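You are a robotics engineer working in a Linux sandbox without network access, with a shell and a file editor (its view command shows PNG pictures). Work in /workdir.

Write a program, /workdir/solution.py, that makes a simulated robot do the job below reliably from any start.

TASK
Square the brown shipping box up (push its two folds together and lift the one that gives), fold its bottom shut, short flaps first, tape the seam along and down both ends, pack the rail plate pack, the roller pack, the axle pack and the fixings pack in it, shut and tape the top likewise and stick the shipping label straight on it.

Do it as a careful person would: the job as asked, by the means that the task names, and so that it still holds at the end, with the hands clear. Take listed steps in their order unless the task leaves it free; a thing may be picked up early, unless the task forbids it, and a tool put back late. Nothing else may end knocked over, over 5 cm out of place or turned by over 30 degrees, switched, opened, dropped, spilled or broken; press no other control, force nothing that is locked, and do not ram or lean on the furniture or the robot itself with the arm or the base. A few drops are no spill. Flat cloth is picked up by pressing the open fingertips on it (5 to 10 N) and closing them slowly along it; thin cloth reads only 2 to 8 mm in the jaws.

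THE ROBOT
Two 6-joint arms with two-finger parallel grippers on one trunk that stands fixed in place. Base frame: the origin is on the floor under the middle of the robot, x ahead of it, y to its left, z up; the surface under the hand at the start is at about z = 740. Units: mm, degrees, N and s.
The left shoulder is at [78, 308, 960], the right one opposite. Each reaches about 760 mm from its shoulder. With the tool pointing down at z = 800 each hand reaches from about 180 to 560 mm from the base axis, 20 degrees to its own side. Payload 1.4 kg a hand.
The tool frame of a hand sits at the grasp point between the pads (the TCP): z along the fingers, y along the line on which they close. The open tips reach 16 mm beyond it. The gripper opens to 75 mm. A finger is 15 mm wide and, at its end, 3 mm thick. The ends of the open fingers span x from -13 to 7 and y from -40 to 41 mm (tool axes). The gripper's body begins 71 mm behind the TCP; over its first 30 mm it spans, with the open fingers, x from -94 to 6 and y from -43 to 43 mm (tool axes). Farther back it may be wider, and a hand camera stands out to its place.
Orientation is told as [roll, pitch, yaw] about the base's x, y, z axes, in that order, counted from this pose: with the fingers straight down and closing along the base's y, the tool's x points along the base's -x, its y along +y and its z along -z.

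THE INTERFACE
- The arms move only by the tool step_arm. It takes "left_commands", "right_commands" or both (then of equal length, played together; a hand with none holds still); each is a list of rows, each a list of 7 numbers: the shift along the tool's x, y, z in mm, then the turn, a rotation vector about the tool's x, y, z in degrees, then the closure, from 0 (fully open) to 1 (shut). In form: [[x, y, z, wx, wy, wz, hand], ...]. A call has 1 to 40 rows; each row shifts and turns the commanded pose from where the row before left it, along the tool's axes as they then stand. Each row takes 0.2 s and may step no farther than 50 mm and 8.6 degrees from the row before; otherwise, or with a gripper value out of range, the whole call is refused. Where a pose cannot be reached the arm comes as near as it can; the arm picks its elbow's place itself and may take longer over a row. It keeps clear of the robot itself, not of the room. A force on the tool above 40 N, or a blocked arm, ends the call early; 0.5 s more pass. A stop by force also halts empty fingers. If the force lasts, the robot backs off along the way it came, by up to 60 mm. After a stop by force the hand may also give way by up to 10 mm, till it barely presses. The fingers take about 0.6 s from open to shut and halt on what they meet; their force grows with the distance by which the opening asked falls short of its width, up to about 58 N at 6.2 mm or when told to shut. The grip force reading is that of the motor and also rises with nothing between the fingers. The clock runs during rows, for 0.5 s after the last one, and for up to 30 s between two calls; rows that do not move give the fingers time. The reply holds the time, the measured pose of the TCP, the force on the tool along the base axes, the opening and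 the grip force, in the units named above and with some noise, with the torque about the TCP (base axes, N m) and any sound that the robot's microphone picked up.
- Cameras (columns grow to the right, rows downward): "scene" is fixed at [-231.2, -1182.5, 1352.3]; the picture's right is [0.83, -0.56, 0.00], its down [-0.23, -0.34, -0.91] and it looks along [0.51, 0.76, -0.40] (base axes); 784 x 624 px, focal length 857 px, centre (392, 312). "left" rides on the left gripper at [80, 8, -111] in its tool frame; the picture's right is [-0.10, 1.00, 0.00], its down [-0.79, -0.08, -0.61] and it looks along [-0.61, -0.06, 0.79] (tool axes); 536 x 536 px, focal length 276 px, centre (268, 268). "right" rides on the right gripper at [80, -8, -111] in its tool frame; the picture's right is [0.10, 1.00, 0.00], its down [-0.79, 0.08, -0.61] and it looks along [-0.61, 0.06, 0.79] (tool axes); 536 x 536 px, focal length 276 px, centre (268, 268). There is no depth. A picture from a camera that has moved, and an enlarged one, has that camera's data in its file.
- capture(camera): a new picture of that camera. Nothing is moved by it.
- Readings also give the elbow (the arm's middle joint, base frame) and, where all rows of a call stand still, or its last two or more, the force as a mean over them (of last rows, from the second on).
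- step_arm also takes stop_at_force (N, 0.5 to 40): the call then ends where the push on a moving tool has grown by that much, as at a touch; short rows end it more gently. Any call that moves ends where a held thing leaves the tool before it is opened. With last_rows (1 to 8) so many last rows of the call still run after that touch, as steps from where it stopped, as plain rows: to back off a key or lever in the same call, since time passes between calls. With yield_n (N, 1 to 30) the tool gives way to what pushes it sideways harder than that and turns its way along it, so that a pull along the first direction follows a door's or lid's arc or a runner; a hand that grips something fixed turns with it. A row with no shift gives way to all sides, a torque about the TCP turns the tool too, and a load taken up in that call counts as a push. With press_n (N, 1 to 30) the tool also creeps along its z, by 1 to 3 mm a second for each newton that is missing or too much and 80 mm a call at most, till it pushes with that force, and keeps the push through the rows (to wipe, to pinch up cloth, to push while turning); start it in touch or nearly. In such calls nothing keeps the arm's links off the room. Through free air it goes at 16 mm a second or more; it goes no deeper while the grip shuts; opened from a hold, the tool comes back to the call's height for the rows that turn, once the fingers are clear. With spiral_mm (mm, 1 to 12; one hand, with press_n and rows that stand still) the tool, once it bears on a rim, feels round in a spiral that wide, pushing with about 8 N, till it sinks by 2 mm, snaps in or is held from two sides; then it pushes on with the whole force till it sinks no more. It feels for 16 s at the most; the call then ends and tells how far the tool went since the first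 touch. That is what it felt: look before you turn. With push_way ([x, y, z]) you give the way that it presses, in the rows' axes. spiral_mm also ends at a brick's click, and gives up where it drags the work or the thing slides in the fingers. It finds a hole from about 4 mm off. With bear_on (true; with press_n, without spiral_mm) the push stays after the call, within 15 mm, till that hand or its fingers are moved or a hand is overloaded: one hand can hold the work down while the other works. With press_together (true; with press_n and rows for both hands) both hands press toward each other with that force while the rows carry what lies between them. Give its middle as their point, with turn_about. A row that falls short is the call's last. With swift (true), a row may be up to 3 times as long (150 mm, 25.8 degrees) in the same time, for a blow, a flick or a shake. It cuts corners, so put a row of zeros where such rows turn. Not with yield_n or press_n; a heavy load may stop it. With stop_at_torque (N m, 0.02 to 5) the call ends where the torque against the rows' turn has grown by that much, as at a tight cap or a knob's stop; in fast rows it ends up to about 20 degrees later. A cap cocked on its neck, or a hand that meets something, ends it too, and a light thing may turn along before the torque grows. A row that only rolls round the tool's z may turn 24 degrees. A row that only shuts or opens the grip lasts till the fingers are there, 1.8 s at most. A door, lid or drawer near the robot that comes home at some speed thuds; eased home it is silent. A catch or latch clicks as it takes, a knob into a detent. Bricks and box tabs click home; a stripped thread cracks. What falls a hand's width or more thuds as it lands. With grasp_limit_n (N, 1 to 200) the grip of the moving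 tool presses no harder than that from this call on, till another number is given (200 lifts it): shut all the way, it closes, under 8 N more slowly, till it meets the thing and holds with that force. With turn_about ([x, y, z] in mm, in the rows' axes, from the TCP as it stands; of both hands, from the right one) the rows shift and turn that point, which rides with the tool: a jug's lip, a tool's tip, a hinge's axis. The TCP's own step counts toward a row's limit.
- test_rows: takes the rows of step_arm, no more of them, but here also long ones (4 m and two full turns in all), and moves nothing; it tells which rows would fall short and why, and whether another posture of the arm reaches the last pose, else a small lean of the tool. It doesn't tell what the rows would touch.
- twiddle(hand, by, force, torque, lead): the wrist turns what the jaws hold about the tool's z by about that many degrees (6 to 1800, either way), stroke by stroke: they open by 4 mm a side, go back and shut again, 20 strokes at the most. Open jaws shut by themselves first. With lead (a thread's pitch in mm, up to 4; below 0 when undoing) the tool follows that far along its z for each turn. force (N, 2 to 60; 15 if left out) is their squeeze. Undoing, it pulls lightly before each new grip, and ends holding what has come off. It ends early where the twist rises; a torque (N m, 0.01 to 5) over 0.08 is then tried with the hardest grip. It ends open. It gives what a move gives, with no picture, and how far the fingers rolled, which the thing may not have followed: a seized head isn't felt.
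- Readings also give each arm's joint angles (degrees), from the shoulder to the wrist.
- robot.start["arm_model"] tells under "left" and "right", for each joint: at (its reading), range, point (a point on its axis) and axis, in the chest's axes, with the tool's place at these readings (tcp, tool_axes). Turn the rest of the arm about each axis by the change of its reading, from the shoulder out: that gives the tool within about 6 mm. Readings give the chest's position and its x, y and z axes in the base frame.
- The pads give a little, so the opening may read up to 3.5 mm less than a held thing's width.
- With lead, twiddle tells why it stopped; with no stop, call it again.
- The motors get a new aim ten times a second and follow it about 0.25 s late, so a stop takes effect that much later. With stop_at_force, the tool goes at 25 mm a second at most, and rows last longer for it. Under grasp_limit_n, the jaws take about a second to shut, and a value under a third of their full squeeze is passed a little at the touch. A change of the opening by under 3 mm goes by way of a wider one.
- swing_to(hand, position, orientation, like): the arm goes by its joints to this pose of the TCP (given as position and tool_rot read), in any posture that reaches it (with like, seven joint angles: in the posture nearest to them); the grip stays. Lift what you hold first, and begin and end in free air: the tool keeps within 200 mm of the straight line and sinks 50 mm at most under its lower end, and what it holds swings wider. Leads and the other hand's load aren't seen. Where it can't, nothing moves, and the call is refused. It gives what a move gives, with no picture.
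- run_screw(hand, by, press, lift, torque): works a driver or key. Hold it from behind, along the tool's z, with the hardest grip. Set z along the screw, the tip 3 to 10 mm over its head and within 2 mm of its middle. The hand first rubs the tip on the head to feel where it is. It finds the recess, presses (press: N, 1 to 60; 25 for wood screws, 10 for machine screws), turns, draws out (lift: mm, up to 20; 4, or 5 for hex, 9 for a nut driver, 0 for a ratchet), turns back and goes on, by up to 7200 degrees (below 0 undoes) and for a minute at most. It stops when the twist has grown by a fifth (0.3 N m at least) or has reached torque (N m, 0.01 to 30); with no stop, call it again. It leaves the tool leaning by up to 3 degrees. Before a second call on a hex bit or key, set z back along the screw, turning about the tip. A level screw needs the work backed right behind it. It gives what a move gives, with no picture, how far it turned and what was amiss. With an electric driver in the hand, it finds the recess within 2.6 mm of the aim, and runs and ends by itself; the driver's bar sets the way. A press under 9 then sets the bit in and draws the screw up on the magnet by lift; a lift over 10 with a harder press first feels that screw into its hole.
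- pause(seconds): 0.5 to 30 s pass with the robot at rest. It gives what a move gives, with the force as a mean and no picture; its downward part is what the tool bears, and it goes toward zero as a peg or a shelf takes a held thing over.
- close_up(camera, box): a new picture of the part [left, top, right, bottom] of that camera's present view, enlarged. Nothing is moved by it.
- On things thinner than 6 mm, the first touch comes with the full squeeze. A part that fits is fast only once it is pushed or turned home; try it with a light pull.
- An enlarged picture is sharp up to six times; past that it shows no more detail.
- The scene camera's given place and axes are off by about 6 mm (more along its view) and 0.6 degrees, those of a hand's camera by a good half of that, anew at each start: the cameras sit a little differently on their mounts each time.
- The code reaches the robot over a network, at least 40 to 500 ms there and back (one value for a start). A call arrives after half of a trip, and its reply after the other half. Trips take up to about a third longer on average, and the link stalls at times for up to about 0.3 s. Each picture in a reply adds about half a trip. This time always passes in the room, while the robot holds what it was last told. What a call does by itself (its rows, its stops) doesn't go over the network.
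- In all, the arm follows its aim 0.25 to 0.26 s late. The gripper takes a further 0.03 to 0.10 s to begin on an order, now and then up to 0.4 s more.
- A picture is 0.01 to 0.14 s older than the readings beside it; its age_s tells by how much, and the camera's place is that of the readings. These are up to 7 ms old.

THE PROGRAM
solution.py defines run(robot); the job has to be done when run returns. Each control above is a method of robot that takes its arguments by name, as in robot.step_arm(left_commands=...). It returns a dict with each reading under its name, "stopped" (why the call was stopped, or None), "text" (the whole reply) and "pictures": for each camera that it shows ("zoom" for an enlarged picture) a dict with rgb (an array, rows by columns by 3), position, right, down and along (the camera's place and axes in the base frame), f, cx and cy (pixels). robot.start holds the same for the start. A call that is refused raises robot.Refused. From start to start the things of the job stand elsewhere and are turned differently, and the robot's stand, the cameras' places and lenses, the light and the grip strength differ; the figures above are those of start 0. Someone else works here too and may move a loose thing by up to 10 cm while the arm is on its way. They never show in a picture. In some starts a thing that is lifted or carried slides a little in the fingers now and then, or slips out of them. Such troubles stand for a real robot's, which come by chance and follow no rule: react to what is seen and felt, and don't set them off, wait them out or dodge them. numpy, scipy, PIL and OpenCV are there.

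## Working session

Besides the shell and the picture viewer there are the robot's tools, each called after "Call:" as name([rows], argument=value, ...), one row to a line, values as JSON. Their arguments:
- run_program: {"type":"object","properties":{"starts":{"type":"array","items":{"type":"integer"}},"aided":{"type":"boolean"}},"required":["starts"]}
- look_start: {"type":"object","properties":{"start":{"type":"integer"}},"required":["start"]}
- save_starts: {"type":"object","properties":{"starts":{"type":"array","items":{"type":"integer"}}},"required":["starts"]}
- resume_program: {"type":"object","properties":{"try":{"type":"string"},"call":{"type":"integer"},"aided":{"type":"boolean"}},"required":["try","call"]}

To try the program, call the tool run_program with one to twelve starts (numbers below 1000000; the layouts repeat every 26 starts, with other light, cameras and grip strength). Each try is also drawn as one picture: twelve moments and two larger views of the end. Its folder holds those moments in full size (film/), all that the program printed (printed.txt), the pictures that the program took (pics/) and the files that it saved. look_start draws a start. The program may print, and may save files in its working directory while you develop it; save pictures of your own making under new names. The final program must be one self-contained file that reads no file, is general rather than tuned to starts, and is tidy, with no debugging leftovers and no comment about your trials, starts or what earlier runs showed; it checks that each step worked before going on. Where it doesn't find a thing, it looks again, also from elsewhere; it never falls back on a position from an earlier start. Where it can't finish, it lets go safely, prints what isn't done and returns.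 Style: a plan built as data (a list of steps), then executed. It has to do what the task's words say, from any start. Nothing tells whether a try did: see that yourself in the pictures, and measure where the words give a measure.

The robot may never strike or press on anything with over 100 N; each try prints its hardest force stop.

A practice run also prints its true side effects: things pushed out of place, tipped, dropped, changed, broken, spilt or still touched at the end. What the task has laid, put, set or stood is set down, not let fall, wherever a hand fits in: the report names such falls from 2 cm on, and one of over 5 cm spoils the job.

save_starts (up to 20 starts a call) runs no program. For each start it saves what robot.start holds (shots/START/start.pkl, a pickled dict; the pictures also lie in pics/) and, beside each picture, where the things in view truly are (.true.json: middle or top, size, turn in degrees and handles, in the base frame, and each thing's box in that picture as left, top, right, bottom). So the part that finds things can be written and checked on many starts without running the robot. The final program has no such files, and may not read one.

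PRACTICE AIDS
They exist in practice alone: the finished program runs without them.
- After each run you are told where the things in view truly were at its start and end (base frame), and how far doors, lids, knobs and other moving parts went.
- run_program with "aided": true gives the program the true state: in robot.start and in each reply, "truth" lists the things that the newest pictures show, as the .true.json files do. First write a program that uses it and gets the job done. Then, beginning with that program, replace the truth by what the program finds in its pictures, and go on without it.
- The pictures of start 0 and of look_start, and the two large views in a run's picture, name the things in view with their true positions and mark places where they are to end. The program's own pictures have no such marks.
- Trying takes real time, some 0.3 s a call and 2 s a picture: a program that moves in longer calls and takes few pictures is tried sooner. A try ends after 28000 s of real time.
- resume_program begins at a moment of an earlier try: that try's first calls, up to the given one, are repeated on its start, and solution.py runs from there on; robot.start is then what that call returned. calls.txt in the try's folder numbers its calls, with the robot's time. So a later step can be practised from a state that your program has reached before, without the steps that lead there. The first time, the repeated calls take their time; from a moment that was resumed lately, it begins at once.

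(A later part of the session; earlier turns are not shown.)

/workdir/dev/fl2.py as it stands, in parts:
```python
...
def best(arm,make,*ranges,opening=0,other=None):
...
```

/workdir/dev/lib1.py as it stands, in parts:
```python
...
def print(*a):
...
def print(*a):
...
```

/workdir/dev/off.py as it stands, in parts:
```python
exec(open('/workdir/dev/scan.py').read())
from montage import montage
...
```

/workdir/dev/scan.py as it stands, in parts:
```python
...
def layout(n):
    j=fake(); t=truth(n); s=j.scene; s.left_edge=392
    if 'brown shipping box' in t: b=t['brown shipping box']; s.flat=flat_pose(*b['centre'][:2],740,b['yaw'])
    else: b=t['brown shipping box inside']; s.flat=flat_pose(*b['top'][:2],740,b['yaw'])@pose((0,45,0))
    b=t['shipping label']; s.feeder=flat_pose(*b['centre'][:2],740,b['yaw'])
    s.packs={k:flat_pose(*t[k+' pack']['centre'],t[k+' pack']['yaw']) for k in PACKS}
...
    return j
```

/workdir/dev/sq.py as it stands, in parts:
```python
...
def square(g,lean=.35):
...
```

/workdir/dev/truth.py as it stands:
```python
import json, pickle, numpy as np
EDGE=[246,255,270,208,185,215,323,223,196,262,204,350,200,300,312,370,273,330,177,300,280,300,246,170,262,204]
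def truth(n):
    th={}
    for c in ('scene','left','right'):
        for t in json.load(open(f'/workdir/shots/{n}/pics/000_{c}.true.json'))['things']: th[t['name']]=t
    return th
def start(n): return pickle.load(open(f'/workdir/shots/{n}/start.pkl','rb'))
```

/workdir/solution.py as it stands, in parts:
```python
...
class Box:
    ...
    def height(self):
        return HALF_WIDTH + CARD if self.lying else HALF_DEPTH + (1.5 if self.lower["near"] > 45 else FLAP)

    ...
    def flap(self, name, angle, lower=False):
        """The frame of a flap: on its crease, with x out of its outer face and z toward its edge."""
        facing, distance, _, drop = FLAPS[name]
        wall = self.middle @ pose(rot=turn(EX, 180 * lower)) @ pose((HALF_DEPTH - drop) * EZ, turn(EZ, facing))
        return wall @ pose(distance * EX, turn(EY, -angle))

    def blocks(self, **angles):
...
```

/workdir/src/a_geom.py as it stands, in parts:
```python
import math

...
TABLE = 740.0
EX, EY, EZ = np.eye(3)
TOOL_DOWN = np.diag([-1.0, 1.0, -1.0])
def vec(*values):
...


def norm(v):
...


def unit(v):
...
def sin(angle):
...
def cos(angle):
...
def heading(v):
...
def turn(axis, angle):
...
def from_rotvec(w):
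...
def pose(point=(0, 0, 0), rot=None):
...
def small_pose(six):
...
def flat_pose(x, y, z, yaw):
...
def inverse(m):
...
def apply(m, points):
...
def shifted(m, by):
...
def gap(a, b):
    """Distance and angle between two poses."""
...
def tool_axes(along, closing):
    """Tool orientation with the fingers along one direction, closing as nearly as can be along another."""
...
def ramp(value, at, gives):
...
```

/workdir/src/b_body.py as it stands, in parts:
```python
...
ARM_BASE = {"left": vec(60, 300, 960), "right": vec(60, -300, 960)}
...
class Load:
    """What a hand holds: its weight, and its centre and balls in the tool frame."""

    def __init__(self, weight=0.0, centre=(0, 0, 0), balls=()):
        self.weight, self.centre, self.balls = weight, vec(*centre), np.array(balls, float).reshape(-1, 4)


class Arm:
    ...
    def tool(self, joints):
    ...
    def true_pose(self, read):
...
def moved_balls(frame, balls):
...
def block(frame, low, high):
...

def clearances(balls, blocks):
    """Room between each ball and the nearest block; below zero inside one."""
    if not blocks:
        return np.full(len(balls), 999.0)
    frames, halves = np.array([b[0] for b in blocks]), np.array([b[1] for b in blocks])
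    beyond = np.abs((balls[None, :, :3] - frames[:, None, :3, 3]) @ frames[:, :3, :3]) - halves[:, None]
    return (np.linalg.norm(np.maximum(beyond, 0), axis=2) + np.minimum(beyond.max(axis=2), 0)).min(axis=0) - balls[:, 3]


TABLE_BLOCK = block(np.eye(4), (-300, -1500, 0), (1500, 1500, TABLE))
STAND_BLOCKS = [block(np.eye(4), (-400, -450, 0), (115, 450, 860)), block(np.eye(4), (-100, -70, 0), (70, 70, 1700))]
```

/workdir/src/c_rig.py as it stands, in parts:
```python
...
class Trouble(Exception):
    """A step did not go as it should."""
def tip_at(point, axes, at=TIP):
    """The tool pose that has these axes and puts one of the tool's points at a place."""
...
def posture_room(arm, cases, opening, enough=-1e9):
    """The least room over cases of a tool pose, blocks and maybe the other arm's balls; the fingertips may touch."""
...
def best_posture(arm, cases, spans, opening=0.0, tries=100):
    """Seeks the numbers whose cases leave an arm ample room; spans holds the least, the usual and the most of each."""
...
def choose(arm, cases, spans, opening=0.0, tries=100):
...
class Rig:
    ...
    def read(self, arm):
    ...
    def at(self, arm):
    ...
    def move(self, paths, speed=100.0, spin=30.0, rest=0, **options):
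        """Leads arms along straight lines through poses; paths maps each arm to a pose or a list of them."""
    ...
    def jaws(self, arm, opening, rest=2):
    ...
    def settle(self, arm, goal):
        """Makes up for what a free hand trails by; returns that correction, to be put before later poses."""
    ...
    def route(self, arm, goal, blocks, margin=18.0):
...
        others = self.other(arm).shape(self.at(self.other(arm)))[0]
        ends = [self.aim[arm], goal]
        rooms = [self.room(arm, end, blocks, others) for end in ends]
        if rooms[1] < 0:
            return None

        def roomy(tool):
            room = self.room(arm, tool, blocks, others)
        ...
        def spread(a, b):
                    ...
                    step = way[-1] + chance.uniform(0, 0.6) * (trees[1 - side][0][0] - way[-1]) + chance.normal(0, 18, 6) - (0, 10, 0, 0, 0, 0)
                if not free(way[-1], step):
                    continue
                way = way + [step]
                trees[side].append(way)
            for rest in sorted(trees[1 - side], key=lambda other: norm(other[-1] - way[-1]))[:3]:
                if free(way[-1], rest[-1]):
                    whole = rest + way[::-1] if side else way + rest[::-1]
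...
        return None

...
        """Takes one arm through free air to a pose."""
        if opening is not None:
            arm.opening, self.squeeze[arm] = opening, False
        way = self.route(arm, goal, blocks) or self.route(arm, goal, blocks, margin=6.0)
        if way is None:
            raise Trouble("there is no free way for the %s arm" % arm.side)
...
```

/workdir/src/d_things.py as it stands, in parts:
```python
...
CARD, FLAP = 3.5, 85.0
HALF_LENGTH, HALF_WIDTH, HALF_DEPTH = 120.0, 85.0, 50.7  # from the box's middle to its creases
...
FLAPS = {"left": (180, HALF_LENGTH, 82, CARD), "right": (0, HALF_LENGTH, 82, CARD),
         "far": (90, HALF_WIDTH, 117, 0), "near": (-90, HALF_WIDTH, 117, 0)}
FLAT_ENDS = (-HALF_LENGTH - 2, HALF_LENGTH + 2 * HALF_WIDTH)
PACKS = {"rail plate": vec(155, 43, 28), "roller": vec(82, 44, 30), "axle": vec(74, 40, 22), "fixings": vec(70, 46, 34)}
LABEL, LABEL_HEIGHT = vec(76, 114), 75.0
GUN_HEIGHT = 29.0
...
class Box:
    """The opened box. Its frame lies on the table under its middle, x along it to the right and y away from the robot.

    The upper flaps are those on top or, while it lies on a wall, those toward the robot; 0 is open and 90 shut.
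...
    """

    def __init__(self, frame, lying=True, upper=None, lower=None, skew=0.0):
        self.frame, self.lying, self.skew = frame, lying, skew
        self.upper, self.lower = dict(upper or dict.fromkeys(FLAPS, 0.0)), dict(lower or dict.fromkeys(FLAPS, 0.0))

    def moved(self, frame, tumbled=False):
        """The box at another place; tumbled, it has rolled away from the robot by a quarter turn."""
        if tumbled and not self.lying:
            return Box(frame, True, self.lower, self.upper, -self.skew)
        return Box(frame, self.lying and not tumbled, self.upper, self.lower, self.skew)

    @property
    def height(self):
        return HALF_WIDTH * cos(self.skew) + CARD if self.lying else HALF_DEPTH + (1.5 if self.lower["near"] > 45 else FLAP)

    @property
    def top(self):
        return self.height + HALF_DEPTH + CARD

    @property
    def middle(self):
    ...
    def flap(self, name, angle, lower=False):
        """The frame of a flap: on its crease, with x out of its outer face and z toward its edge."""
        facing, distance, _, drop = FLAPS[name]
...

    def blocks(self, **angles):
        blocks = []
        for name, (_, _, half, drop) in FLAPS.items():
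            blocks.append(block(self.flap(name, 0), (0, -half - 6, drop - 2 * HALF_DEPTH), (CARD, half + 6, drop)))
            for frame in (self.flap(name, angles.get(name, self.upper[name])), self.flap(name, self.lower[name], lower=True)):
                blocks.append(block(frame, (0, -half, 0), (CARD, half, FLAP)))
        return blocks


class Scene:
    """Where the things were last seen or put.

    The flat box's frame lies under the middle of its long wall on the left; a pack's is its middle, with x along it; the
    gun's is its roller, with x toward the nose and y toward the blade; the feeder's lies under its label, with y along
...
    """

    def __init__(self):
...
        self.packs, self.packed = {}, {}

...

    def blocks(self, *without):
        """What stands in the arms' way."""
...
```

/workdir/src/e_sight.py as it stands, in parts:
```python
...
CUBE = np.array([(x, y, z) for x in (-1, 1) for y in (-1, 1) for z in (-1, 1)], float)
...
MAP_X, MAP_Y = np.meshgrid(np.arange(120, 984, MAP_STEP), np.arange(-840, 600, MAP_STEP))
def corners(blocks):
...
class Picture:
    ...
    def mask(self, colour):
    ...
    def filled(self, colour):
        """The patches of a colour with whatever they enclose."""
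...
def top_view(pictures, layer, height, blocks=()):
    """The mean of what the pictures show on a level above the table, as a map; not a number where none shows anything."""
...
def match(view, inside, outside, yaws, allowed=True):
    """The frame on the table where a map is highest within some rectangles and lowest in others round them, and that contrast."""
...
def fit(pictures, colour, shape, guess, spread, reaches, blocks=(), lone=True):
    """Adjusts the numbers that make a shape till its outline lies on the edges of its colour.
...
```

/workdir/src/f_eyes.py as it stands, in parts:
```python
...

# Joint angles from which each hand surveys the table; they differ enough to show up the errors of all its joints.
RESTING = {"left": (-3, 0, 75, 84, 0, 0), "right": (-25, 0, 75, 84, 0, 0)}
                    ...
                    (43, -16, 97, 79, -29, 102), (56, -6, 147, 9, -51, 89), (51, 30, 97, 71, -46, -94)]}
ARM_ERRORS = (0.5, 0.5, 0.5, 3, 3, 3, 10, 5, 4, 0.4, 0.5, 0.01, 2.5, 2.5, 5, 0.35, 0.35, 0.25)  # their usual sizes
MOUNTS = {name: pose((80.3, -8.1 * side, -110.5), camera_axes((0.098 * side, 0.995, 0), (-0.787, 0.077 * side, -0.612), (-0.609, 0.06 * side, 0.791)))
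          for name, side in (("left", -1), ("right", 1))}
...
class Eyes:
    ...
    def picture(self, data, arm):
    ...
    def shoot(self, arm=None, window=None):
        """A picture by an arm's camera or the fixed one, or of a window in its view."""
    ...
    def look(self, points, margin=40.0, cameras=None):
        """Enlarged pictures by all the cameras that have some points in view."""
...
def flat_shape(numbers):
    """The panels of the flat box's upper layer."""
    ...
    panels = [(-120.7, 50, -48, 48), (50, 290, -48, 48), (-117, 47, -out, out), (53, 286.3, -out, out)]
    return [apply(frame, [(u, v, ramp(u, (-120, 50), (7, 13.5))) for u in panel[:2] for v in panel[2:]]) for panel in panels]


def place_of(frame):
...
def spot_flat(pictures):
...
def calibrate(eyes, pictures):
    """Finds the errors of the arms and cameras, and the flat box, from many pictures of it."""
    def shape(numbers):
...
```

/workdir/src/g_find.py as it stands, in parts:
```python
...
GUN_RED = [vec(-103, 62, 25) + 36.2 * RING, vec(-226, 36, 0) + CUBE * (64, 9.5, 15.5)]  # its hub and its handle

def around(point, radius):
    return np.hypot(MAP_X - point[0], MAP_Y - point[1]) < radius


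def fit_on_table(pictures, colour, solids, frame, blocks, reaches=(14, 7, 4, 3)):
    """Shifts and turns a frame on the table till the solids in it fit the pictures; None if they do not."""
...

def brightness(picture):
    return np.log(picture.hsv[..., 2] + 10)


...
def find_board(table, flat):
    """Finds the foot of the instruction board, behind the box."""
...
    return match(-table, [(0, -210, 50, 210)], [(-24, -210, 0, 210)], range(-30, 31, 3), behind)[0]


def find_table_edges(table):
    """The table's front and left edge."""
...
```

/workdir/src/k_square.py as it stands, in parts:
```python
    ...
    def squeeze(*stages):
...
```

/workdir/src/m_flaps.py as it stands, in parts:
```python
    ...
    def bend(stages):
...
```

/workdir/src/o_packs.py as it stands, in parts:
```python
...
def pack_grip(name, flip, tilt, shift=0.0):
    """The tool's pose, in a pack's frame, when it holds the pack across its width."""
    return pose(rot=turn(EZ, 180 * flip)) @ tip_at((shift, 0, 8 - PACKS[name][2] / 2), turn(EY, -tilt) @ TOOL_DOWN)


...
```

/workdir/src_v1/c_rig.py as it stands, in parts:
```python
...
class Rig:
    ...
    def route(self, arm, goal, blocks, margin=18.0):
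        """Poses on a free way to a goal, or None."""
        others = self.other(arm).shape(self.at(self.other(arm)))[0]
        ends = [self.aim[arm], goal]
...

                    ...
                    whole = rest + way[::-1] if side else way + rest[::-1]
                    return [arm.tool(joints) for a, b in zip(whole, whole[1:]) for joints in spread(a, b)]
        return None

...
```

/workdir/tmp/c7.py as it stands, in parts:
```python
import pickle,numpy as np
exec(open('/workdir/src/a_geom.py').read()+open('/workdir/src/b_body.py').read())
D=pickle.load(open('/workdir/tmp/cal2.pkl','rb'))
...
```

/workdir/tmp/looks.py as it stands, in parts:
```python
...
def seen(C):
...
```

View /workdir/tmp/m1.png

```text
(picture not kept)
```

```bash
cd /workdir
python3 - <<'E'
s=open('src/g_find.py').read()
s=s.replace("range(-30, 31, 3), MAP_X > flat[0, 3] + 140)[0]","range(-30, 31, 3), behind)[0]").replace('''behind the box."""
''','''behind the box."""
    behind = (MAP_X > flat[0, 3] + 140) & (np.abs(MAP_Y - apply(flat, HALF_WIDTH * EX)[1]) < 200)
''')
open('src/g_find.py','w').write(s)

s=open('src/d_things.py').read()
s=s.replace('''        wall = self.middle @ pose(rot=turn(EX, 180 * lower)) @ pose((HALF_DEPTH - drop) * EZ, turn(EZ, facing))
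        return wall @ pose(distance * EX, turn(EY, -angle))
''','''        end = self.middle @ pose(rot=turn(EX, 180 * lower)) @ pose((HALF_DEPTH - drop) * EZ, turn(EZ, facing))
        skewed = turn(EZ, self.skew if lower else -self.skew)
        return end @ (pose(distance * EX, skewed) if drop else pose(distance * skewed @ EX)) @ pose(rot=turn(EY, -angle))
''').replace('''0 is open and 90 shut.
''','''0 is open and 90 shut.
    Skew is how far its walls fall short of square.
''').replace("return HALF_WIDTH + CARD if self.lying","return HALF_WIDTH * cos(self.skew) + CARD if self.lying")
a=s.index('class Scene')
s=s[:a]+'''class Scene:
    """Where the things were last seen or put.

    The flat box's frame lies under the middle of its long wall on the left; a pack's is its middle, with x along it; the
    gun's is its roller, with x toward the nose and y toward the blade; the feeder's lies under its label, with y along
    that; the instruction board's is the middle of its foot.
    """

    def __init__(self):
        self.front_edge = self.left_edge = self.flat = self.box = self.gun = self.gun_home = self.feeder = self.board = None
        self.packs, self.packed = {}, {}

    def fixtures(self):
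        return [block(self.feeder, (-60, -34, 0), (60, 86, LABEL_HEIGHT)),
                block(self.board @ pose(rot=turn(EY, 27)), (-3, -215, -60), (170, 215, 305))]

    def blocks(self, *without):
        """What stands in the arms' way."""
        things = {"table": [TABLE_BLOCK], "fixtures": STAND_BLOCKS + self.fixtures(),
                  "label": [block(self.feeder, (*-LABEL / 2, LABEL_HEIGHT - 2), (*LABEL / 2, LABEL_HEIGHT + 1))],
                  **{name: [(frame, PACKS[name] / 2)] for name, frame in self.packs.items()}}
        if self.gun is not None:
            things["gun"] = [block(self.gun, (-160, -12, -GUN_HEIGHT), (12, 114, GUN_HEIGHT)), block(self.gun, (-290, 26, -16), (-160, 46, 16))]
        if self.box is not None:
            things["box"] = self.box.blocks()
        elif self.flat is not None:
            things["box"] = [block(self.flat, (FLAT_ENDS[0], -HALF_DEPTH - FLAP, 0), (FLAT_ENDS[1], HALF_DEPTH + FLAP, 10))]
        return [each for name, blocks in things.items() if name not in without for each in blocks]


'''
open('src/d_things.py','w').write(s)

s=open('src/c_rig.py').read()
s=s.replace('''"""Poses on a free way to a goal, or None."""''','''"""Joint angles along a free way to a goal, or None."""''')
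s=s.replace("return [arm.tool(joints) for a, b in zip(whole, whole[1:]) for joints in spread(a, b)]","return whole[:1] + [joints for a, b in zip(whole, whole[1:]) for joints in spread(a, b)]")
a=s.index('    def travel')
s=s[:a]+'''    def travel(self, arm, goal, blocks, opening=None):
        """Takes one arm through free air to a pose."""
        if opening is not None:
            arm.opening, self.squeeze[arm] = opening, False
        way = self.route(arm, goal, blocks) or self.route(arm, goal, blocks, margin=6.0)
        if way is None:
            raise Trouble("there is no free way for the %s arm" % arm.side)
        poses, row = [arm.tool(joints) for joints in way], (32, 6.5) if arm.load.weight else (46, 8)
        marks = np.cumsum([0] + [max(np.divide(gap(a, b), row)) + 1e-6 for a, b in zip(poses, poses[1:])])
        stops = np.append(np.linspace(0, marks[-1], math.ceil(marks[-1]) + 1)[1:-1], (max(0, marks[-1] - 0.3), marks[-1]))
        self.move({arm: [arm.tool(vec(*(np.interp(stop, marks, angles) for angles in np.transpose(way)))) for stop in stops]}, 247, 42.4, rest=1)


'''
open('src/c_rig.py','w').write(s)

s=open('dev/scan.py').read()
s=s.replace("s.edge=EDGE[n%26]","s.left_edge=392")
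s=s.replace("    return j\n","""    lo=min([apply(s.flat,[(u,-136,0) for u in(-120,290)])[:,0].min()]+[apply(F,CUBE*PACKS[k]/2)[:,0].min() for k,F in s.packs.items()]); s.front_edge=lo-10
    s.board=flat_pose(apply(s.flat,[(u,136,0) for u in(-120,290)])[:,0].max()+40,apply(s.flat,(85,0,0))[1]+60,740,-3)
    s.gun=flat_pose(*(apply(s.flat,(290,0,0))[:2]+(190,-170)),769,5)
    return j
""")
open('dev/scan.py','w').write(s)
E
cat > tmp/t.py <<'E'
exec(open('/workdir/dev/scan.py').read())
def pack_grip(name, flip, tilt, shift=0.0, lean=0.0, twist=0.):
    return pose(rot=turn(EZ, 180 * flip+twist)) @ tip_at((shift, 0, 8 + 26 * abs(sin(lean)) - PACKS[name][2] / 2), turn(EX, lean) @ turn(EY, -tilt) @ TOOL_DOWN)
for n in range(26):
    j=layout(n); s=j.scene; out=[]
    for k,F in s.packs.items():
        bl=s.blocks(k); best=[]
        for A in j.rig.arms:
          for fl in (0,1):
            if (F[:3,0]*(1-2*fl))@unit(F[:3,3]-ARM_BASE[A.side])<-.5: continue
            p,r=best_posture(A,lambda *p:[(shifted(F@pack_grip(k,fl,*p),up*EZ),bl) for up in (0,60)],[(-15,10,48),(-12,0,12),(-12,0,12),(-12,0,12)],PACKS[k][1]+22,40)
            tips=clearances(A.shape(F@pack_grip(k,fl,*p),PACKS[k][1]+22)[0][:12],s.blocks(k,'table')).min()
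            best.append((round(r),A.side,p.round(),round(tips)))
          if best and max(b[0] for b in best)>5: break
        b=max(best,key=lambda b:b[0])
        if b[0]<20 or b[3]<5 or b[1]=='right': out.append((k,b))
    print(n,round(s.front_edge),*out)
E
time python3 tmp/t.py
```

```text
0 246
1 240
2 256
3 170
4 179
5 243
6 349
7 184
8 223
9 243
10 222
11 351
12 279
13 266
14 330 ('rail plate', (30, 'left', array([10.,  0.,  0.,  0.]), 3))
15 347
16 250
17 339
18 199 ('axle', (3, 'right', array([ 48., -12., -12., -12.]), -21))
19 319 ('fixings', (30, 'left', array([10.,  0.,  0.,  0.]), 3))
20 346
21 297
22 260
23 211 ('axle', (-163, 'left', array([ 33., -12.,  12.,  12.]), -60))
24 217 ('rail plate', (30, 'left', array([10.,  0.,  0.,  0.]), 0))
25 249
real	0m14.068s
user	0m13.935s
sys	0m0.143s
```

```bash
cd /workdir && for r in 054 055; do sed -n '/^def run/,$p' runs/${r}_start2/solution.py | cut -c1-260; done; cat runs/055_start2/log.txt | cut -c1-120 | head -40; cat runs/055_start2/printed.txt | head -20; python3 -c "
import json
for c in ('scene','right'):
  for t in json.load(open('/workdir/shots/15/pics/000_%s.true.json'%c))['things']:
    if 'flap' not in t['name'] and 'wall' not in t['name'] and 'pack' not in t['name']: print(t)"
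```

```text
def run(robot):
    job=start_job(robot); rig=g=job.rig; left,right=g.arms; s=job.scene
    F=s.feeder; park(job,right)
    def P(back,up,dip=22,sg=1): return F@tip_at((0,-57+16-back,75+up),tool_axes((0,cos(dip),-sin(dip)),sg*EZ))
    g.travel(left,P(45,8),s.blocks(),30); trim=g.settle(left,P(45,8)); snap(job,'left')
    g.move({left:trim@P(0,0)},speed=50,rest=1); c=apply(F,(0,-20,100)); zoom(job,c,250); g.grip(left,200); log(g.width(left))
    lab=lambda: log('   label',{k:v for k,v in TRUE['shipping label'].items() if k!='name'})
    zoom(job,c,250); lab()
    for back,up in ((-3,15),(-10,35),(-20,65),(-20,110)):
        g.move({left:trim@P(back,up)},speed=30,rest=1); zoom(job,c,250); lab()
    snap(job,'left')
def run(robot):
    job=start_job(robot,ST); rig=g=job.rig; left,right=g.arms; s=job.scene
    F=s.flat@pose((-35,0,10),turn(EZ,15)); bl=s.blocks('label'); c=apply(F,(0,0,10))
    def lab():
        t=TRUE['shipping label']; log('   label',I(apply(inverse(F),t['centre'])),t['yaw'],t['tilt'],t['foot_top_z'])
    def P(u,up,dip=37): return F@tip_at((u,0,up),tool_axes((cos(dip),0,-sin(dip)),EZ))
    def R(u,up,v=0): return F@touching(vec(u,v,up),EZ,pointing(-25,10,0))
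    g.travel(left,P(-10,100),bl); g.travel(right,R(90,70),bl,0); lab()
    for a in (45,35,25,15,7):
        g.move({left:P(57-98*cos(a),98*sin(a))},speed=40,rest=1); snap(job,'right'); lab()
    g.move({right:[R(42,25),R(42,0),right.pressing(R(42,0),-6*EZ)]},speed=50,rest=2); zoom(job,c,250); lab()
    g.jaws(left,10); zoom(job,c,250); lab()
    g.move({left:P(-65,12)},speed=30,rest=1); zoom(job,c,250); lab()
    g.move({left:P(-100,30)},speed=30,rest=1); zoom(job,c,250); lab()
    g.move({left:P(-160,130)},rest=1)
    g.move({right:[right.pressing(R(u,0),-4*EZ) for u in (40,0,-50)]},speed=40,rest=1); zoom(job,c,250); lab()
    g.move({right:[R(-50,0),R(-20,100)]},rest=1); zoom(job,c,250); snap(job,'right'); lab()
   label 20,0,58 -150.0 49 [766.0, 850.0]
38(60) run L -47,-2,81 F0,0,1 | W2 b0/0/0/0 t0/0/0/0 450,-232,747,-75
   label 23,0,39 -150.0 41 [752.0, 826.0]
39(64) run L -57,-6,68 F1,0,0 
   label 17,-2,32 -150.0 32 [752.0, 812.0]
40(68) run L -64,-8,54 F0,-1,1 
   label 12,-3,25 -150.0 23 [752.0, 798.0]
42(72) run L -69,-10,39 F1,1,-1 
   label 8,-3,17 -150.0 8 [752.0, 782.0]
43(74) run L -69,-10,30 F0,1,2 | 451,-232,747,-75
   label 9,-3,11 -151.0 2 [750.0, 773.0]
47(85) run R 8,11,15 F0,0,7 
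   label 9,-3,11 -151.0 2 [750.0, 773.0]
48(91) jaws L -69,-10,29 F-1,0,1 
   label 7,-3,9 -151.0 2 [750.0, 768.0]
50(96) run L -98,-17,20 F1,0,0 
   label 5,-3,1 -151.0 2 [749.0, 753.0]
52(100) run L -132,-27,37 F1,0,0 
   label 5,-3,1 -151.0 2 [749.0, 753.0]
54(104) run L -188,-42,142 F1,0,-1 
58(111) run R -69,-3,14 F2,2,5 | 440,-210,747,-75
   label -19,-1,1 -150.0 2 [749.0, 753.0]
60(114) run R -55,-7,108 F-1,1,-1 
   label -20,-2,1 -150.0 2 [749.0, 753.0]
{'name': 'brown shipping box inside', 'top': [478.0, -85.0, 828.0], 'size': [228.0, 158.0], 'yaw': -96.0}
{'name': 'shipping label', 'centre': [743.0, 169.0, 815.0], 'size': [76.0, 114.0, 0.0], 'yaw': -89.0, 'tilt': 0, 'foot_top_z': [814.0, 816.0], 'box': [83, 385, 214, 422]}
{'name': 'red tape gun', 'centre': [543.0, -501.0, 769.0], 'size': [307.0, 125.0, 58.0], 'yaw': 12.0, 'tilt': 0, 'foot_top_z': [740.0, 798.0], 'handles': [[456.0, -538.0, 769.0]], 'box': [293, 237, 451, 279]}
{'name': 'brown shipping box inside', 'top': [478.0, -85.0, 828.0], 'size': [228.0, 158.0], 'yaw': -96.0}
{'name': 'shipping label', 'centre': [743.0, 169.0, 815.0], 'size': [76.0, 114.0, 0.0], 'yaw': -89.0, 'tilt': 0, 'foot_top_z': [814.0, 816.0]}
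{'name': 'red tape gun', 'centre': [543.0, -501.0, 769.0], 'size': [307.0, 125.0, 58.0], 'yaw': 12.0, 'tilt': 0, 'foot_top_z': [740.0, 798.0], 'handles': [[456.0, -538.0, 769.0]], 'box': [0, 222, 75, 346]}
```

```bash
cd /workdir && python3 - <<'E'
s=open('src/g_find.py').read()
a=s.index('def around'); b=s.index('def brightness')
s=s[:a]+'''def fit_on_table(pictures, colour, solids, frame, blocks, reaches=(14, 7, 4, 3), least=0.4):
    """Shifts and turns a level frame till the solids in it fit the pictures; None if they do not."""

    def placed(numbers):
        return flat_pose(*numbers[:2], frame[2, 3], numbers[2])

    numbers, borne, unsure = fit(pictures, colour, lambda numbers: [apply(placed(numbers), solid) for solid in solids],
                                 place_of(frame), (15, 15, 15), reaches, blocks)
    return placed(numbers) if borne > least and max(unsure) < 4 else None


def find_in_hand(picture, colour, solids, grip):
    """The tool's pose in the frame of what it holds, which may have slid or swung between the pads; None if that is not there."""
    tool = picture.camera @ inverse(MOUNTS[picture.arm.side] @ small_pose(picture.arm.errors[12:]))

    def shape(six):
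        return [apply(tool @ small_pose(six) @ inverse(grip), solid) for solid in solids]

    fits = [fit([picture], colour, shape, (0, 0, 0, 0, swing, 0), (8, 1, 4, 1, 10, 1), (16, 8, 4, 3)) for swing in (0, -25, 25)]
    six, borne, _ = max(fits, key=lambda found: found[1] - abs(found[0][4]) / 300)
    return grip @ inverse(small_pose(six)) if borne > 0.45 else None


def find_flat(pictures, blocks, last):
    solids = flat_shape((0, 0, 0)) - TABLE * EZ
    found = fit_on_table(pictures, "card", solids, last, blocks, least=0.65)
    return fit_on_table(pictures, "card", solids, spot_flat(pictures), blocks, least=0.65) if found is None else found


def find_pack(pictures, name, blocks):
    half = PACKS[name] / 2
    view = top_view(pictures, lambda picture: picture.filled(name), half[2], blocks)
    frame, _ = match(view, [(*-half[:2], *half[:2])], [(*-half[:2] - 20, *half[:2] + 20)], range(0, 180, 10))
    return fit_on_table(pictures, name, [CUBE * half], shifted(frame, half[2] * EZ), blocks)


def find_gun(pictures, blocks):
    view = top_view(pictures, lambda picture: picture.mask("gun"), 48, blocks)
    frame, _ = match(view, [(43, -8, 109, 56), (-110, -12, 18, 12)], [(20, -30, 132, 78), (-130, -40, 30, 40)], range(-180, 180, 8))
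    return fit_on_table(pictures, "gun", GUN_RED, frame @ pose((180, -36, GUN_HEIGHT)), blocks, (20, 12, 6, 4, 3))


def fit_box(pictures, box, blocks):
    """The box, with its skew and upper flaps, that fits the pictures near a guess, and the share of its outline that they bear out."""

    def state(numbers):
        return Box(flat_pose(*numbers[:2], TABLE, numbers[2]), box.turns, zip(FLAPS, numbers[4:]), box.lower, numbers[3])

    spread = (20, 20, 8, 8 if box.turns < 2 and box.upper["left"] < 45 else 1, 6, 6, 8, 8)
    numbers, borne, unsure = fit(pictures, "card", lambda numbers: corners(state(numbers).blocks()),
                                 (*place_of(box.frame), box.skew, *box.upper.values()), spread, (36, 20, 10, 5, 3), blocks)
    return state(numbers), borne * (max(unsure[:3]) < 2.5)


def find_box(pictures, guesses, blocks):
    """Tries some guesses where they are, then wherever the pictures show most card."""
    box, borne = max((fit_box(pictures, guess, blocks) for guess in guesses), key=lambda found: found[1])
    for guess in guesses if borne < 0.7 else ():
        half, yaw = np.abs(apply(inverse(guess.frame), np.vstack(corners(guess.blocks())))).max(axis=0)[:2], place_of(guess.frame)[2]
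        view = np.minimum(*(top_view(pictures, lambda picture: picture.mask("card"), share * guess.height, blocks) for share in (0.2, 1.8)))
        frame, _ = match(view, [(*-half, *half)], [(*-half - 30, *half + 30)], yaw + np.arange(-40, 41, 8))
        box, borne = max((box, borne), fit_box(pictures, guess.moved(frame), blocks), key=lambda found: found[1])
    return box if borne > 0.55 else None


'''+s[b:]
open('src/g_find.py','w').write(s)

s=open('src/d_things.py').read()
a=s.index('    The upper flaps'); b=s.index('    @property')
s=s[:a]+'''    Turns counts how often it has been rolled away from the robot by a quarter turn. The upper flaps are those on top or,
    while it lies on a wall, those toward the robot; 0 is open and 90 shut. Skew is how far its walls fall short of square.
    """

    def __init__(self, frame, turns=0, upper=None, lower=None, skew=0.0):
        self.frame, self.turns, self.lying, self.skew = frame, turns, turns % 2 == 0, skew
        self.upper, self.lower = dict(upper or dict.fromkeys(FLAPS, 0.0)), dict(lower or dict.fromkeys(FLAPS, 0.0))

    def moved(self, frame, tumbled=False):
        if tumbled and not self.lying:
            return Box(frame, self.turns + 1, self.lower, self.upper, -self.skew)
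        return Box(frame, self.turns + tumbled, self.upper, self.lower, self.skew)

'''+s[b:]
s=s.replace('''        return blocks


class Scene''','''        return blocks

    def hull(self):
        """Balls of no size all over it, in the frame of its middle."""
        local = apply(inverse(self.middle), np.vstack(corners(self.blocks())))
        return speckle(block(np.eye(4), local.min(axis=0), local.max(axis=0)))


class Scene''')
open('src/d_things.py','w').write(s)

s=open('src/b_body.py').read()
s=s.replace('''def clearances(''','''def speckle(solid):
    """Balls of no size all over a block."""
    frame, half = solid
    grid = np.stack(np.meshgrid(*[np.linspace(-size, size, int(size / 13) + 2) for size in half], 0), axis=-1).reshape(-1, 4)
    return moved_balls(frame, grid[np.any(np.abs(grid[:, :3]) > half - 0.01, axis=1)])


def clearances(''')
s=s.replace('''    """What a hand holds: its weight, and its centre and balls in the tool frame."""

    def __init__(self, weight=0.0, centre=(0, 0, 0), balls=()):
        self.weight, self.centre, self.balls = weight, vec(*centre), np.array(balls, float).reshape(-1, 4)
''','''    """What a hand holds. The grip is the tool's pose in the thing's frame, in which its centre and balls are given too."""

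    def __init__(self, name=None, grip=np.eye(4), weight=0.0, centre=(0, 0, 0), balls=()):
        self.name, self.grip, self.weight = name, grip, weight
        self.centre, self.balls = apply(inverse(grip), centre), moved_balls(inverse(grip), np.reshape(balls, (-1, 4)))
''')
open('src/b_body.py','w').write(s)

s=open('src/f_eyes.py').read()
a=s.index('# Joint angles from which'); b=s.index('ARM_ERRORS')
s=s[:a]+s[b:]
s=s.replace("return [apply(frame, [(u, v, ramp(u, (-120, 50), (7, 13.5))) for u in panel[:2] for v in panel[2:]]) for panel in panels]","return apply(frame, [[(u, v, ramp(u, (-120, 50), (7, 13.5))) for u in panel[:2] for v in panel[2:]] for panel in panels])")
open('src/f_eyes.py','w').write(s)
E
cat > src/h_look.py <<'E'
# ---------------------------------------------------------------- looking

# Joint angles. Those of the survey differ enough to show up the errors of all joints; the lookouts are high above everything.
SURVEY = {"left": [(-30, 42, 52, 76, -39, 103), (-65, 25, 109, 19, 28, 95), (-26, 28, 129, -53, -37, 83),
                   (-49, -20, 148, -15, 14, 22), (-32, 25, 136, -57, -67, -65), (-52, 47, 55, 58, -10, -72)],
          "right": [(-28, 41, 74, 80, 28, -53), (-69, -7, 147, -1, 65, -95), (-33, 26, 113, 53, 58, 98),
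                    (43, -16, 97, 79, -29, 102), (56, -6, 147, 9, -51, 89), (51, 30, 97, 71, -46, -94)]}
LOOKOUTS = {"left": [(-8, 0, 75, 84, 0, 0), (-35, -10, 80, 76, 0, 0), (5, 12, 70, 70, -40, 60)],
            "right": [(-25, 0, 75, 84, 0, 0), (15, -10, 80, 76, 0, 0), (-50, 25, 70, 55, 45, -60)]}
# Where things may stand before they have been seen.
UNSEEN = STAND_BLOCKS + [block(np.eye(4), (130, -1500, 0), (1500, 1500, 830)), block(np.eye(4), (615, -1500, 0), (1500, 1500, 1020)),
                         block(np.eye(4), (-500, 560, 0), (1500, 1500, 2000))]


def lookout(arm, number=0):
    return arm.tool(vec(*LOOKOUTS[arm.side][number]))


def views(job, first):
    """Some pictures, then ever more new ones: from where the cameras are, and from the lookouts."""
    yield first
    yield [job.eyes.shoot(arm) for arm in (None, *job.rig.arms)]
    pictures = []
    for number in range(len(LOOKOUTS["left"])):
        for arm in job.rig.arms:
            job.rig.travel(arm, lookout(arm, number), UNSEEN if job.scene.feeder is None else job.scene.blocks(arm.load.name))
        pictures += [job.eyes.shoot(arm) for arm in (None, *job.rig.arms)]
        yield pictures


def seek(job, name, first, finder):
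    for pictures in views(job, first):
        found = finder(pictures)
        if found is not None:
            return found
    raise Trouble("the %s is not to be seen" % name)


def close_look(job, blocks):
    return job.eyes.look(np.vstack([speckle(each) for each in blocks])[:, :3])


def see_pack(job, name, pictures=None):
    scene = job.scene
    last = scene.packs.get(name, np.eye(4))
    found = seek(job, name + " pack", pictures or close_look(job, [(last, PACKS[name] / 2)]),
                 lambda pictures: find_pack(pictures, name, scene.blocks(name, "table")))
    scene.packs[name] = found @ pose(rot=turn(EZ, 180 * (found[:3, 0] @ last[:3, 0] < 0)))


def see_gun(job, pictures=None):
    scene = job.scene
    scene.gun = seek(job, "tape gun", pictures or job.eyes.look(apply(scene.gun, np.vstack(GUN_RED))),
                     lambda pictures: find_gun(pictures, scene.blocks("gun", "table")))


def see_box(job, *guesses, pictures=None):
    scene = job.scene
    scene.box = seek(job, "box", pictures or close_look(job, scene.box.blocks()),
                     lambda pictures: find_box(pictures, (scene.box, *guesses), scene.blocks("box", "table")))
    return scene.box


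def survey(job):
    """Looks at the table from many sides, which tells the errors of the arms and cameras and where everything is."""
    rig, eyes, scene = job.rig, job.eyes, job.scene
    for arm in rig.arms:
        rig.travel(arm, lookout(arm), UNSEEN, 0)
    pictures = [eyes.shoot()]
    for arm in rig.arms:
        for joints in SURVEY[arm.side] + LOOKOUTS[arm.side][:1]:
            rig.travel(arm, arm.tool(vec(*joints)), UNSEEN)
            pictures.append(eyes.shoot(arm))
    pictures.append(eyes.shoot())
    scene.flat = calibrate(eyes, pictures)
    rig.aim = {arm: arm.true_pose(command) for arm, command in rig.command.items()}
    if scene.flat is None:
        raise Trouble("the flat box is not to be seen")
    table = top_view(pictures, bare_table, 0)
    scene.board, (scene.front_edge, scene.left_edge) = find_board(table, scene.flat), find_table_edges(table)
    scene.feeder = seek(job, "label", pictures, find_feeder)
    see_gun(job, pictures)
    for name in PACKS:
        see_pack(job, name, pictures)
    scene.gun_home = scene.gun


E
git init -q 2>/dev/null; mv src/o_packs.py src/j_packs.py; cat > src/j_packs.py <<'E'
# ---------------------------------------------------------------- the packs
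# They wait on the left, clear of the work, and go into the middle of the box in two stacks, which leaves the short flaps room to bend.

STACKS = {"rail plate": (27, None), "roller": (-27, None), "axle": (-27, "roller"), "fixings": (27, "rail plate")}
WAITING_LINE, HOVER = 150.0, 52.0


def pack_grip(name, flip, tilt, shift=0.0, lean=0.0):
    """The tool's pose, in a pack's frame, when it holds the pack across its width."""
    tips = (shift, 0, 8 + 26 * abs(sin(lean)) - PACKS[name][2] / 2)
    return pose(rot=turn(EZ, 180 * flip)) @ tip_at(tips, turn(EX, lean) @ turn(EY, -tilt) @ TOOL_DOWN)


def pack_load(name, grip):
    length, _, height = PACKS[name]
    return Load(name, grip, 1.2, balls=[(x * (length - height) / 2, y, 0, height / 2) for x in (-1, -0.5, 0, 0.5, 1) for y in (-8, 8)])


def pick_cases(scene, name, tool):
    return [(shifted(tool, up * EZ), scene.blocks(name)) for up in (0, HOVER)]


def any_grip(job, name):
    """An arm and a grip with which a pack can be taken where it lies, and the room that they have."""
    frame, found = job.scene.packs[name], []
    for arm in job.rig.arms:
        for flip in (0, 1):
            numbers, room = best_posture(arm, lambda *numbers: pick_cases(job.scene, name, frame @ pack_grip(name, flip, *numbers)),
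                                         [(-15, 8, 48), (-8, 0, 8), (-12, 0, 12)], PACKS[name][1] + 20, tries=40)
            found.append((arm, pack_grip(name, flip, *numbers), room))
    return max(found, key=lambda way: way[2] + 25 * (way[0] is job.rig.left))


def take_pack(job, name, arm, grip):
    rig, scene = job.rig, job.scene
    last, width = scene.packs[name], PACKS[name][1]
    rig.travel(arm, shifted(last @ grip, HOVER * EZ), scene.blocks(), width + 24)
    see_pack(job, name)
    if np.any(np.array(gap(last, scene.packs[name])) > (15, 12)):
        raise Trouble("the %s pack is no longer where it was" % name)
    tool = scene.packs[name] @ grip
    arm.opening = max(width + vec(24, 18, 12), key=lambda opening: min(5, clearances(arm.shape(tool, opening)[0][:12], scene.blocks(name, "table")).min()))
    rig.move({arm: shifted(tool, 32 * EZ)}, rest=1)
    rig.move({arm: rig.settle(arm, shifted(tool, 32 * EZ)) @ tool}, rest=1)
    if abs(rig.grip(arm, 45) + 2 - width) > 6:
        raise Trouble("the fingers have missed the %s pack" % name)
    along, _, up = (inverse(scene.packs[name]) @ rig.at(arm))[:3, 3]
    arm.load = pack_load(name, pose((along, grip[1, 3], up), tool_axes(grip[:3, 2] * (1, 0, 1), EY * grip[1, 1])))
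    rig.move({arm: shifted(tool, HOVER * EZ)}, rest=1)


def check_pack_in_hand(job, arm):
    name = arm.load.name
    grip = find_in_hand(job.eyes.shoot(arm), name, [CUBE * PACKS[name] / 2], arm.load.grip)
    if grip is None:
        raise Trouble("the %s pack has slipped" % name)
    arm.load = pack_load(name, grip)


def release_pack(job, arm, place):
    """Sets the pack down at a place just under it."""
    rig, width = job.rig, PACKS[arm.load.name][1]
    tool = place @ arm.load.grip
    rig.move({arm: shifted(tool, 10 * EZ)}, rest=1)
    tool = rig.settle(arm, shifted(tool, 10 * EZ)) @ tool
    rig.move({arm: shifted(tool, -2 * EZ)}, speed=60, rest=1)
    arm.load = Load()
    rig.move({arm: tool})
    rig.jaws(arm, width + 11)


def waiting_place(job, name, arm, grip):
    """The free place farthest from the work where an arm can put a pack, and the left one can take it again."""
    scene, left = job.scene, job.rig.left

    def needs(frame, half):
        fingers = [(x, side * (half[1] + 12), 0, 9) for x in (-14, 0, 14) for side in (-1, 1)]
        return moved_balls(frame, np.vstack([speckle((np.eye(4), half * (1, 1, 0))) + (0, 0, 0, 7), fingers]))

    half, blocks, places = PACKS[name] / 2, scene.blocks(name, "table"), []
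    others = np.vstack([(0, 0, 0, 0)] + [needs(frame, PACKS[other] / 2) for other, frame in scene.packs.items() if other != name])
    for x, y, skew in itertools.product(range(240, 600, 14), range(0, int(scene.left_edge) - 25, 14), (0, -20, 20, -45, 45)):
        out = vec(x, y) - ARM_BASE["left"][:2]
        place = flat_pose(x, y, TABLE + half[2], heading(out) + skew)
        outline = apply(place, CUBE * half)
        if outline[:, 0].min() > scene.front_edge + 12 and outline[:, 1].max() < min(scene.left_edge - 14, 400):
            places.append((min(outline[:, 1].min(), WAITING_LINE + 15) + 0.08 * y - 0.08 * abs(norm(out) - 330) - 0.2 * abs(skew), place))
    for _, place in sorted(places, key=lambda pair: -pair[0]):
        if min(clearances(others, [(place, half)]).min(), clearances(needs(place, half), blocks).min()) > 2:
            for turned in (place, place @ pose(rot=turn(EZ, 180))):
                if min(posture_room(each, pick_cases(scene, name, tool), 70) for each, tool in ((arm, turned @ grip), (left, place @ pack_grip(name, 0, 14)))) > 6:
                    return turned
    raise Trouble("there is no free place for the %s pack" % name)


def set_pack_aside(job, name):
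    rig, scene = job.rig, job.scene
    arm, grip, room = any_grip(job, name)
    if room < -4:
        raise Trouble("no hand can take the %s pack" % name)
    place = waiting_place(job, name, arm, grip)
    take_pack(job, name, arm, grip)
    rig.travel(arm, shifted(place @ arm.load.grip, HOVER * EZ), scene.blocks(name))
    scene.packs[name] = place
    check_pack_in_hand(job, arm)
    release_pack(job, arm, place)
    rig.move({arm: shifted(rig.aim[arm], HOVER * EZ)}, rest=1)
    see_pack(job, name)


def clear_work_place(job):
    """Moves the packs that lie where the box and the hands will have to go."""
    scene = job.scene
    for _ in range(2 * len(PACKS)):
        names = [name for name in PACKS if name in scene.packs and apply(scene.packs[name], CUBE * PACKS[name] / 2)[:, 1].min() < WAITING_LINE - 12]
        if not names:
            return
        set_pack_aside(job, next((name for name in names if any_grip(job, name)[2] > 4), names[0]))


def put_in_box(job, name):
    rig, scene, left = job.rig, job.scene, job.rig.left
    across, under = STACKS[name]
    size, floor = PACKS[name], 2 * CARD + (PACKS[under][2] if under else 0)

    def lowering(share, grip, lean, lean_x, lean_y):
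        high = ramp(share, (0.3, 1), (0, 1))
        point = (-2, across * ramp(share, (0.2, 0.6), (1, 0.4)), size[2] / 2 + floor + share * (scene.box.top + FLAP + 28 - floor))
        return scene.box.frame @ pose(point, from_rotvec((lean + high * (lean_y - lean), high * lean_x, 0))) @ grip

    blocks = scene.blocks(name)
    tilt, shift, *leans = choose(left, lambda tilt, shift, *leans: [(lowering(share, pack_grip(name, 0, tilt, shift), *leans), blocks) for share in (0, 1, 0.3, 0.65)],
                                 [(0, 10, 18), (-5, 3, 16), (-10, 0, 10), (-25, 0, 10), (-10, 0, 25)], size[1] + 12)

    def room(flip):
        return posture_room(left, pick_cases(scene, name, scene.packs[name] @ pack_grip(name, flip, tilt, shift)), size[1] + 20)

    if max(room(0), room(1)) < 2:
        set_pack_aside(job, name)
    flip = max((0, 1), key=room)
    scene.packs[name] = scene.packs[name] @ pose(rot=turn(EZ, 180 * flip))
    take_pack(job, name, left, pack_grip(name, 0, tilt, shift))
    rig.travel(left, lowering(1, left.load.grip, *leans), blocks)
    check_pack_in_hand(job, left)
    see_box(job)
    grip, place = left.load.grip, lowering(0, np.eye(4), *leans)
    rig.move({left: [lowering(share, grip, *leans) for share in (1, 0.8, 0.6, 0.3)]})
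    release_pack(job, left, place)
    del scene.packs[name]
    scene.packed[name] = place
    rig.move({left: [lowering(share, grip, *leans) for share in (0.15, 0.3, 0.6, 0.8, 1)]}, speed=150, rest=1)
    if fit_on_table([job.eyes.shoot(left)], name, [CUBE * size / 2], place, scene.blocks("table"), least=0.3) is None:
        raise Trouble("the %s pack is not in its place in the box" % name)


E
sed -i 's/^import math$/import itertools\nimport math/' src/a_geom.py
```

```text
(no output)
```

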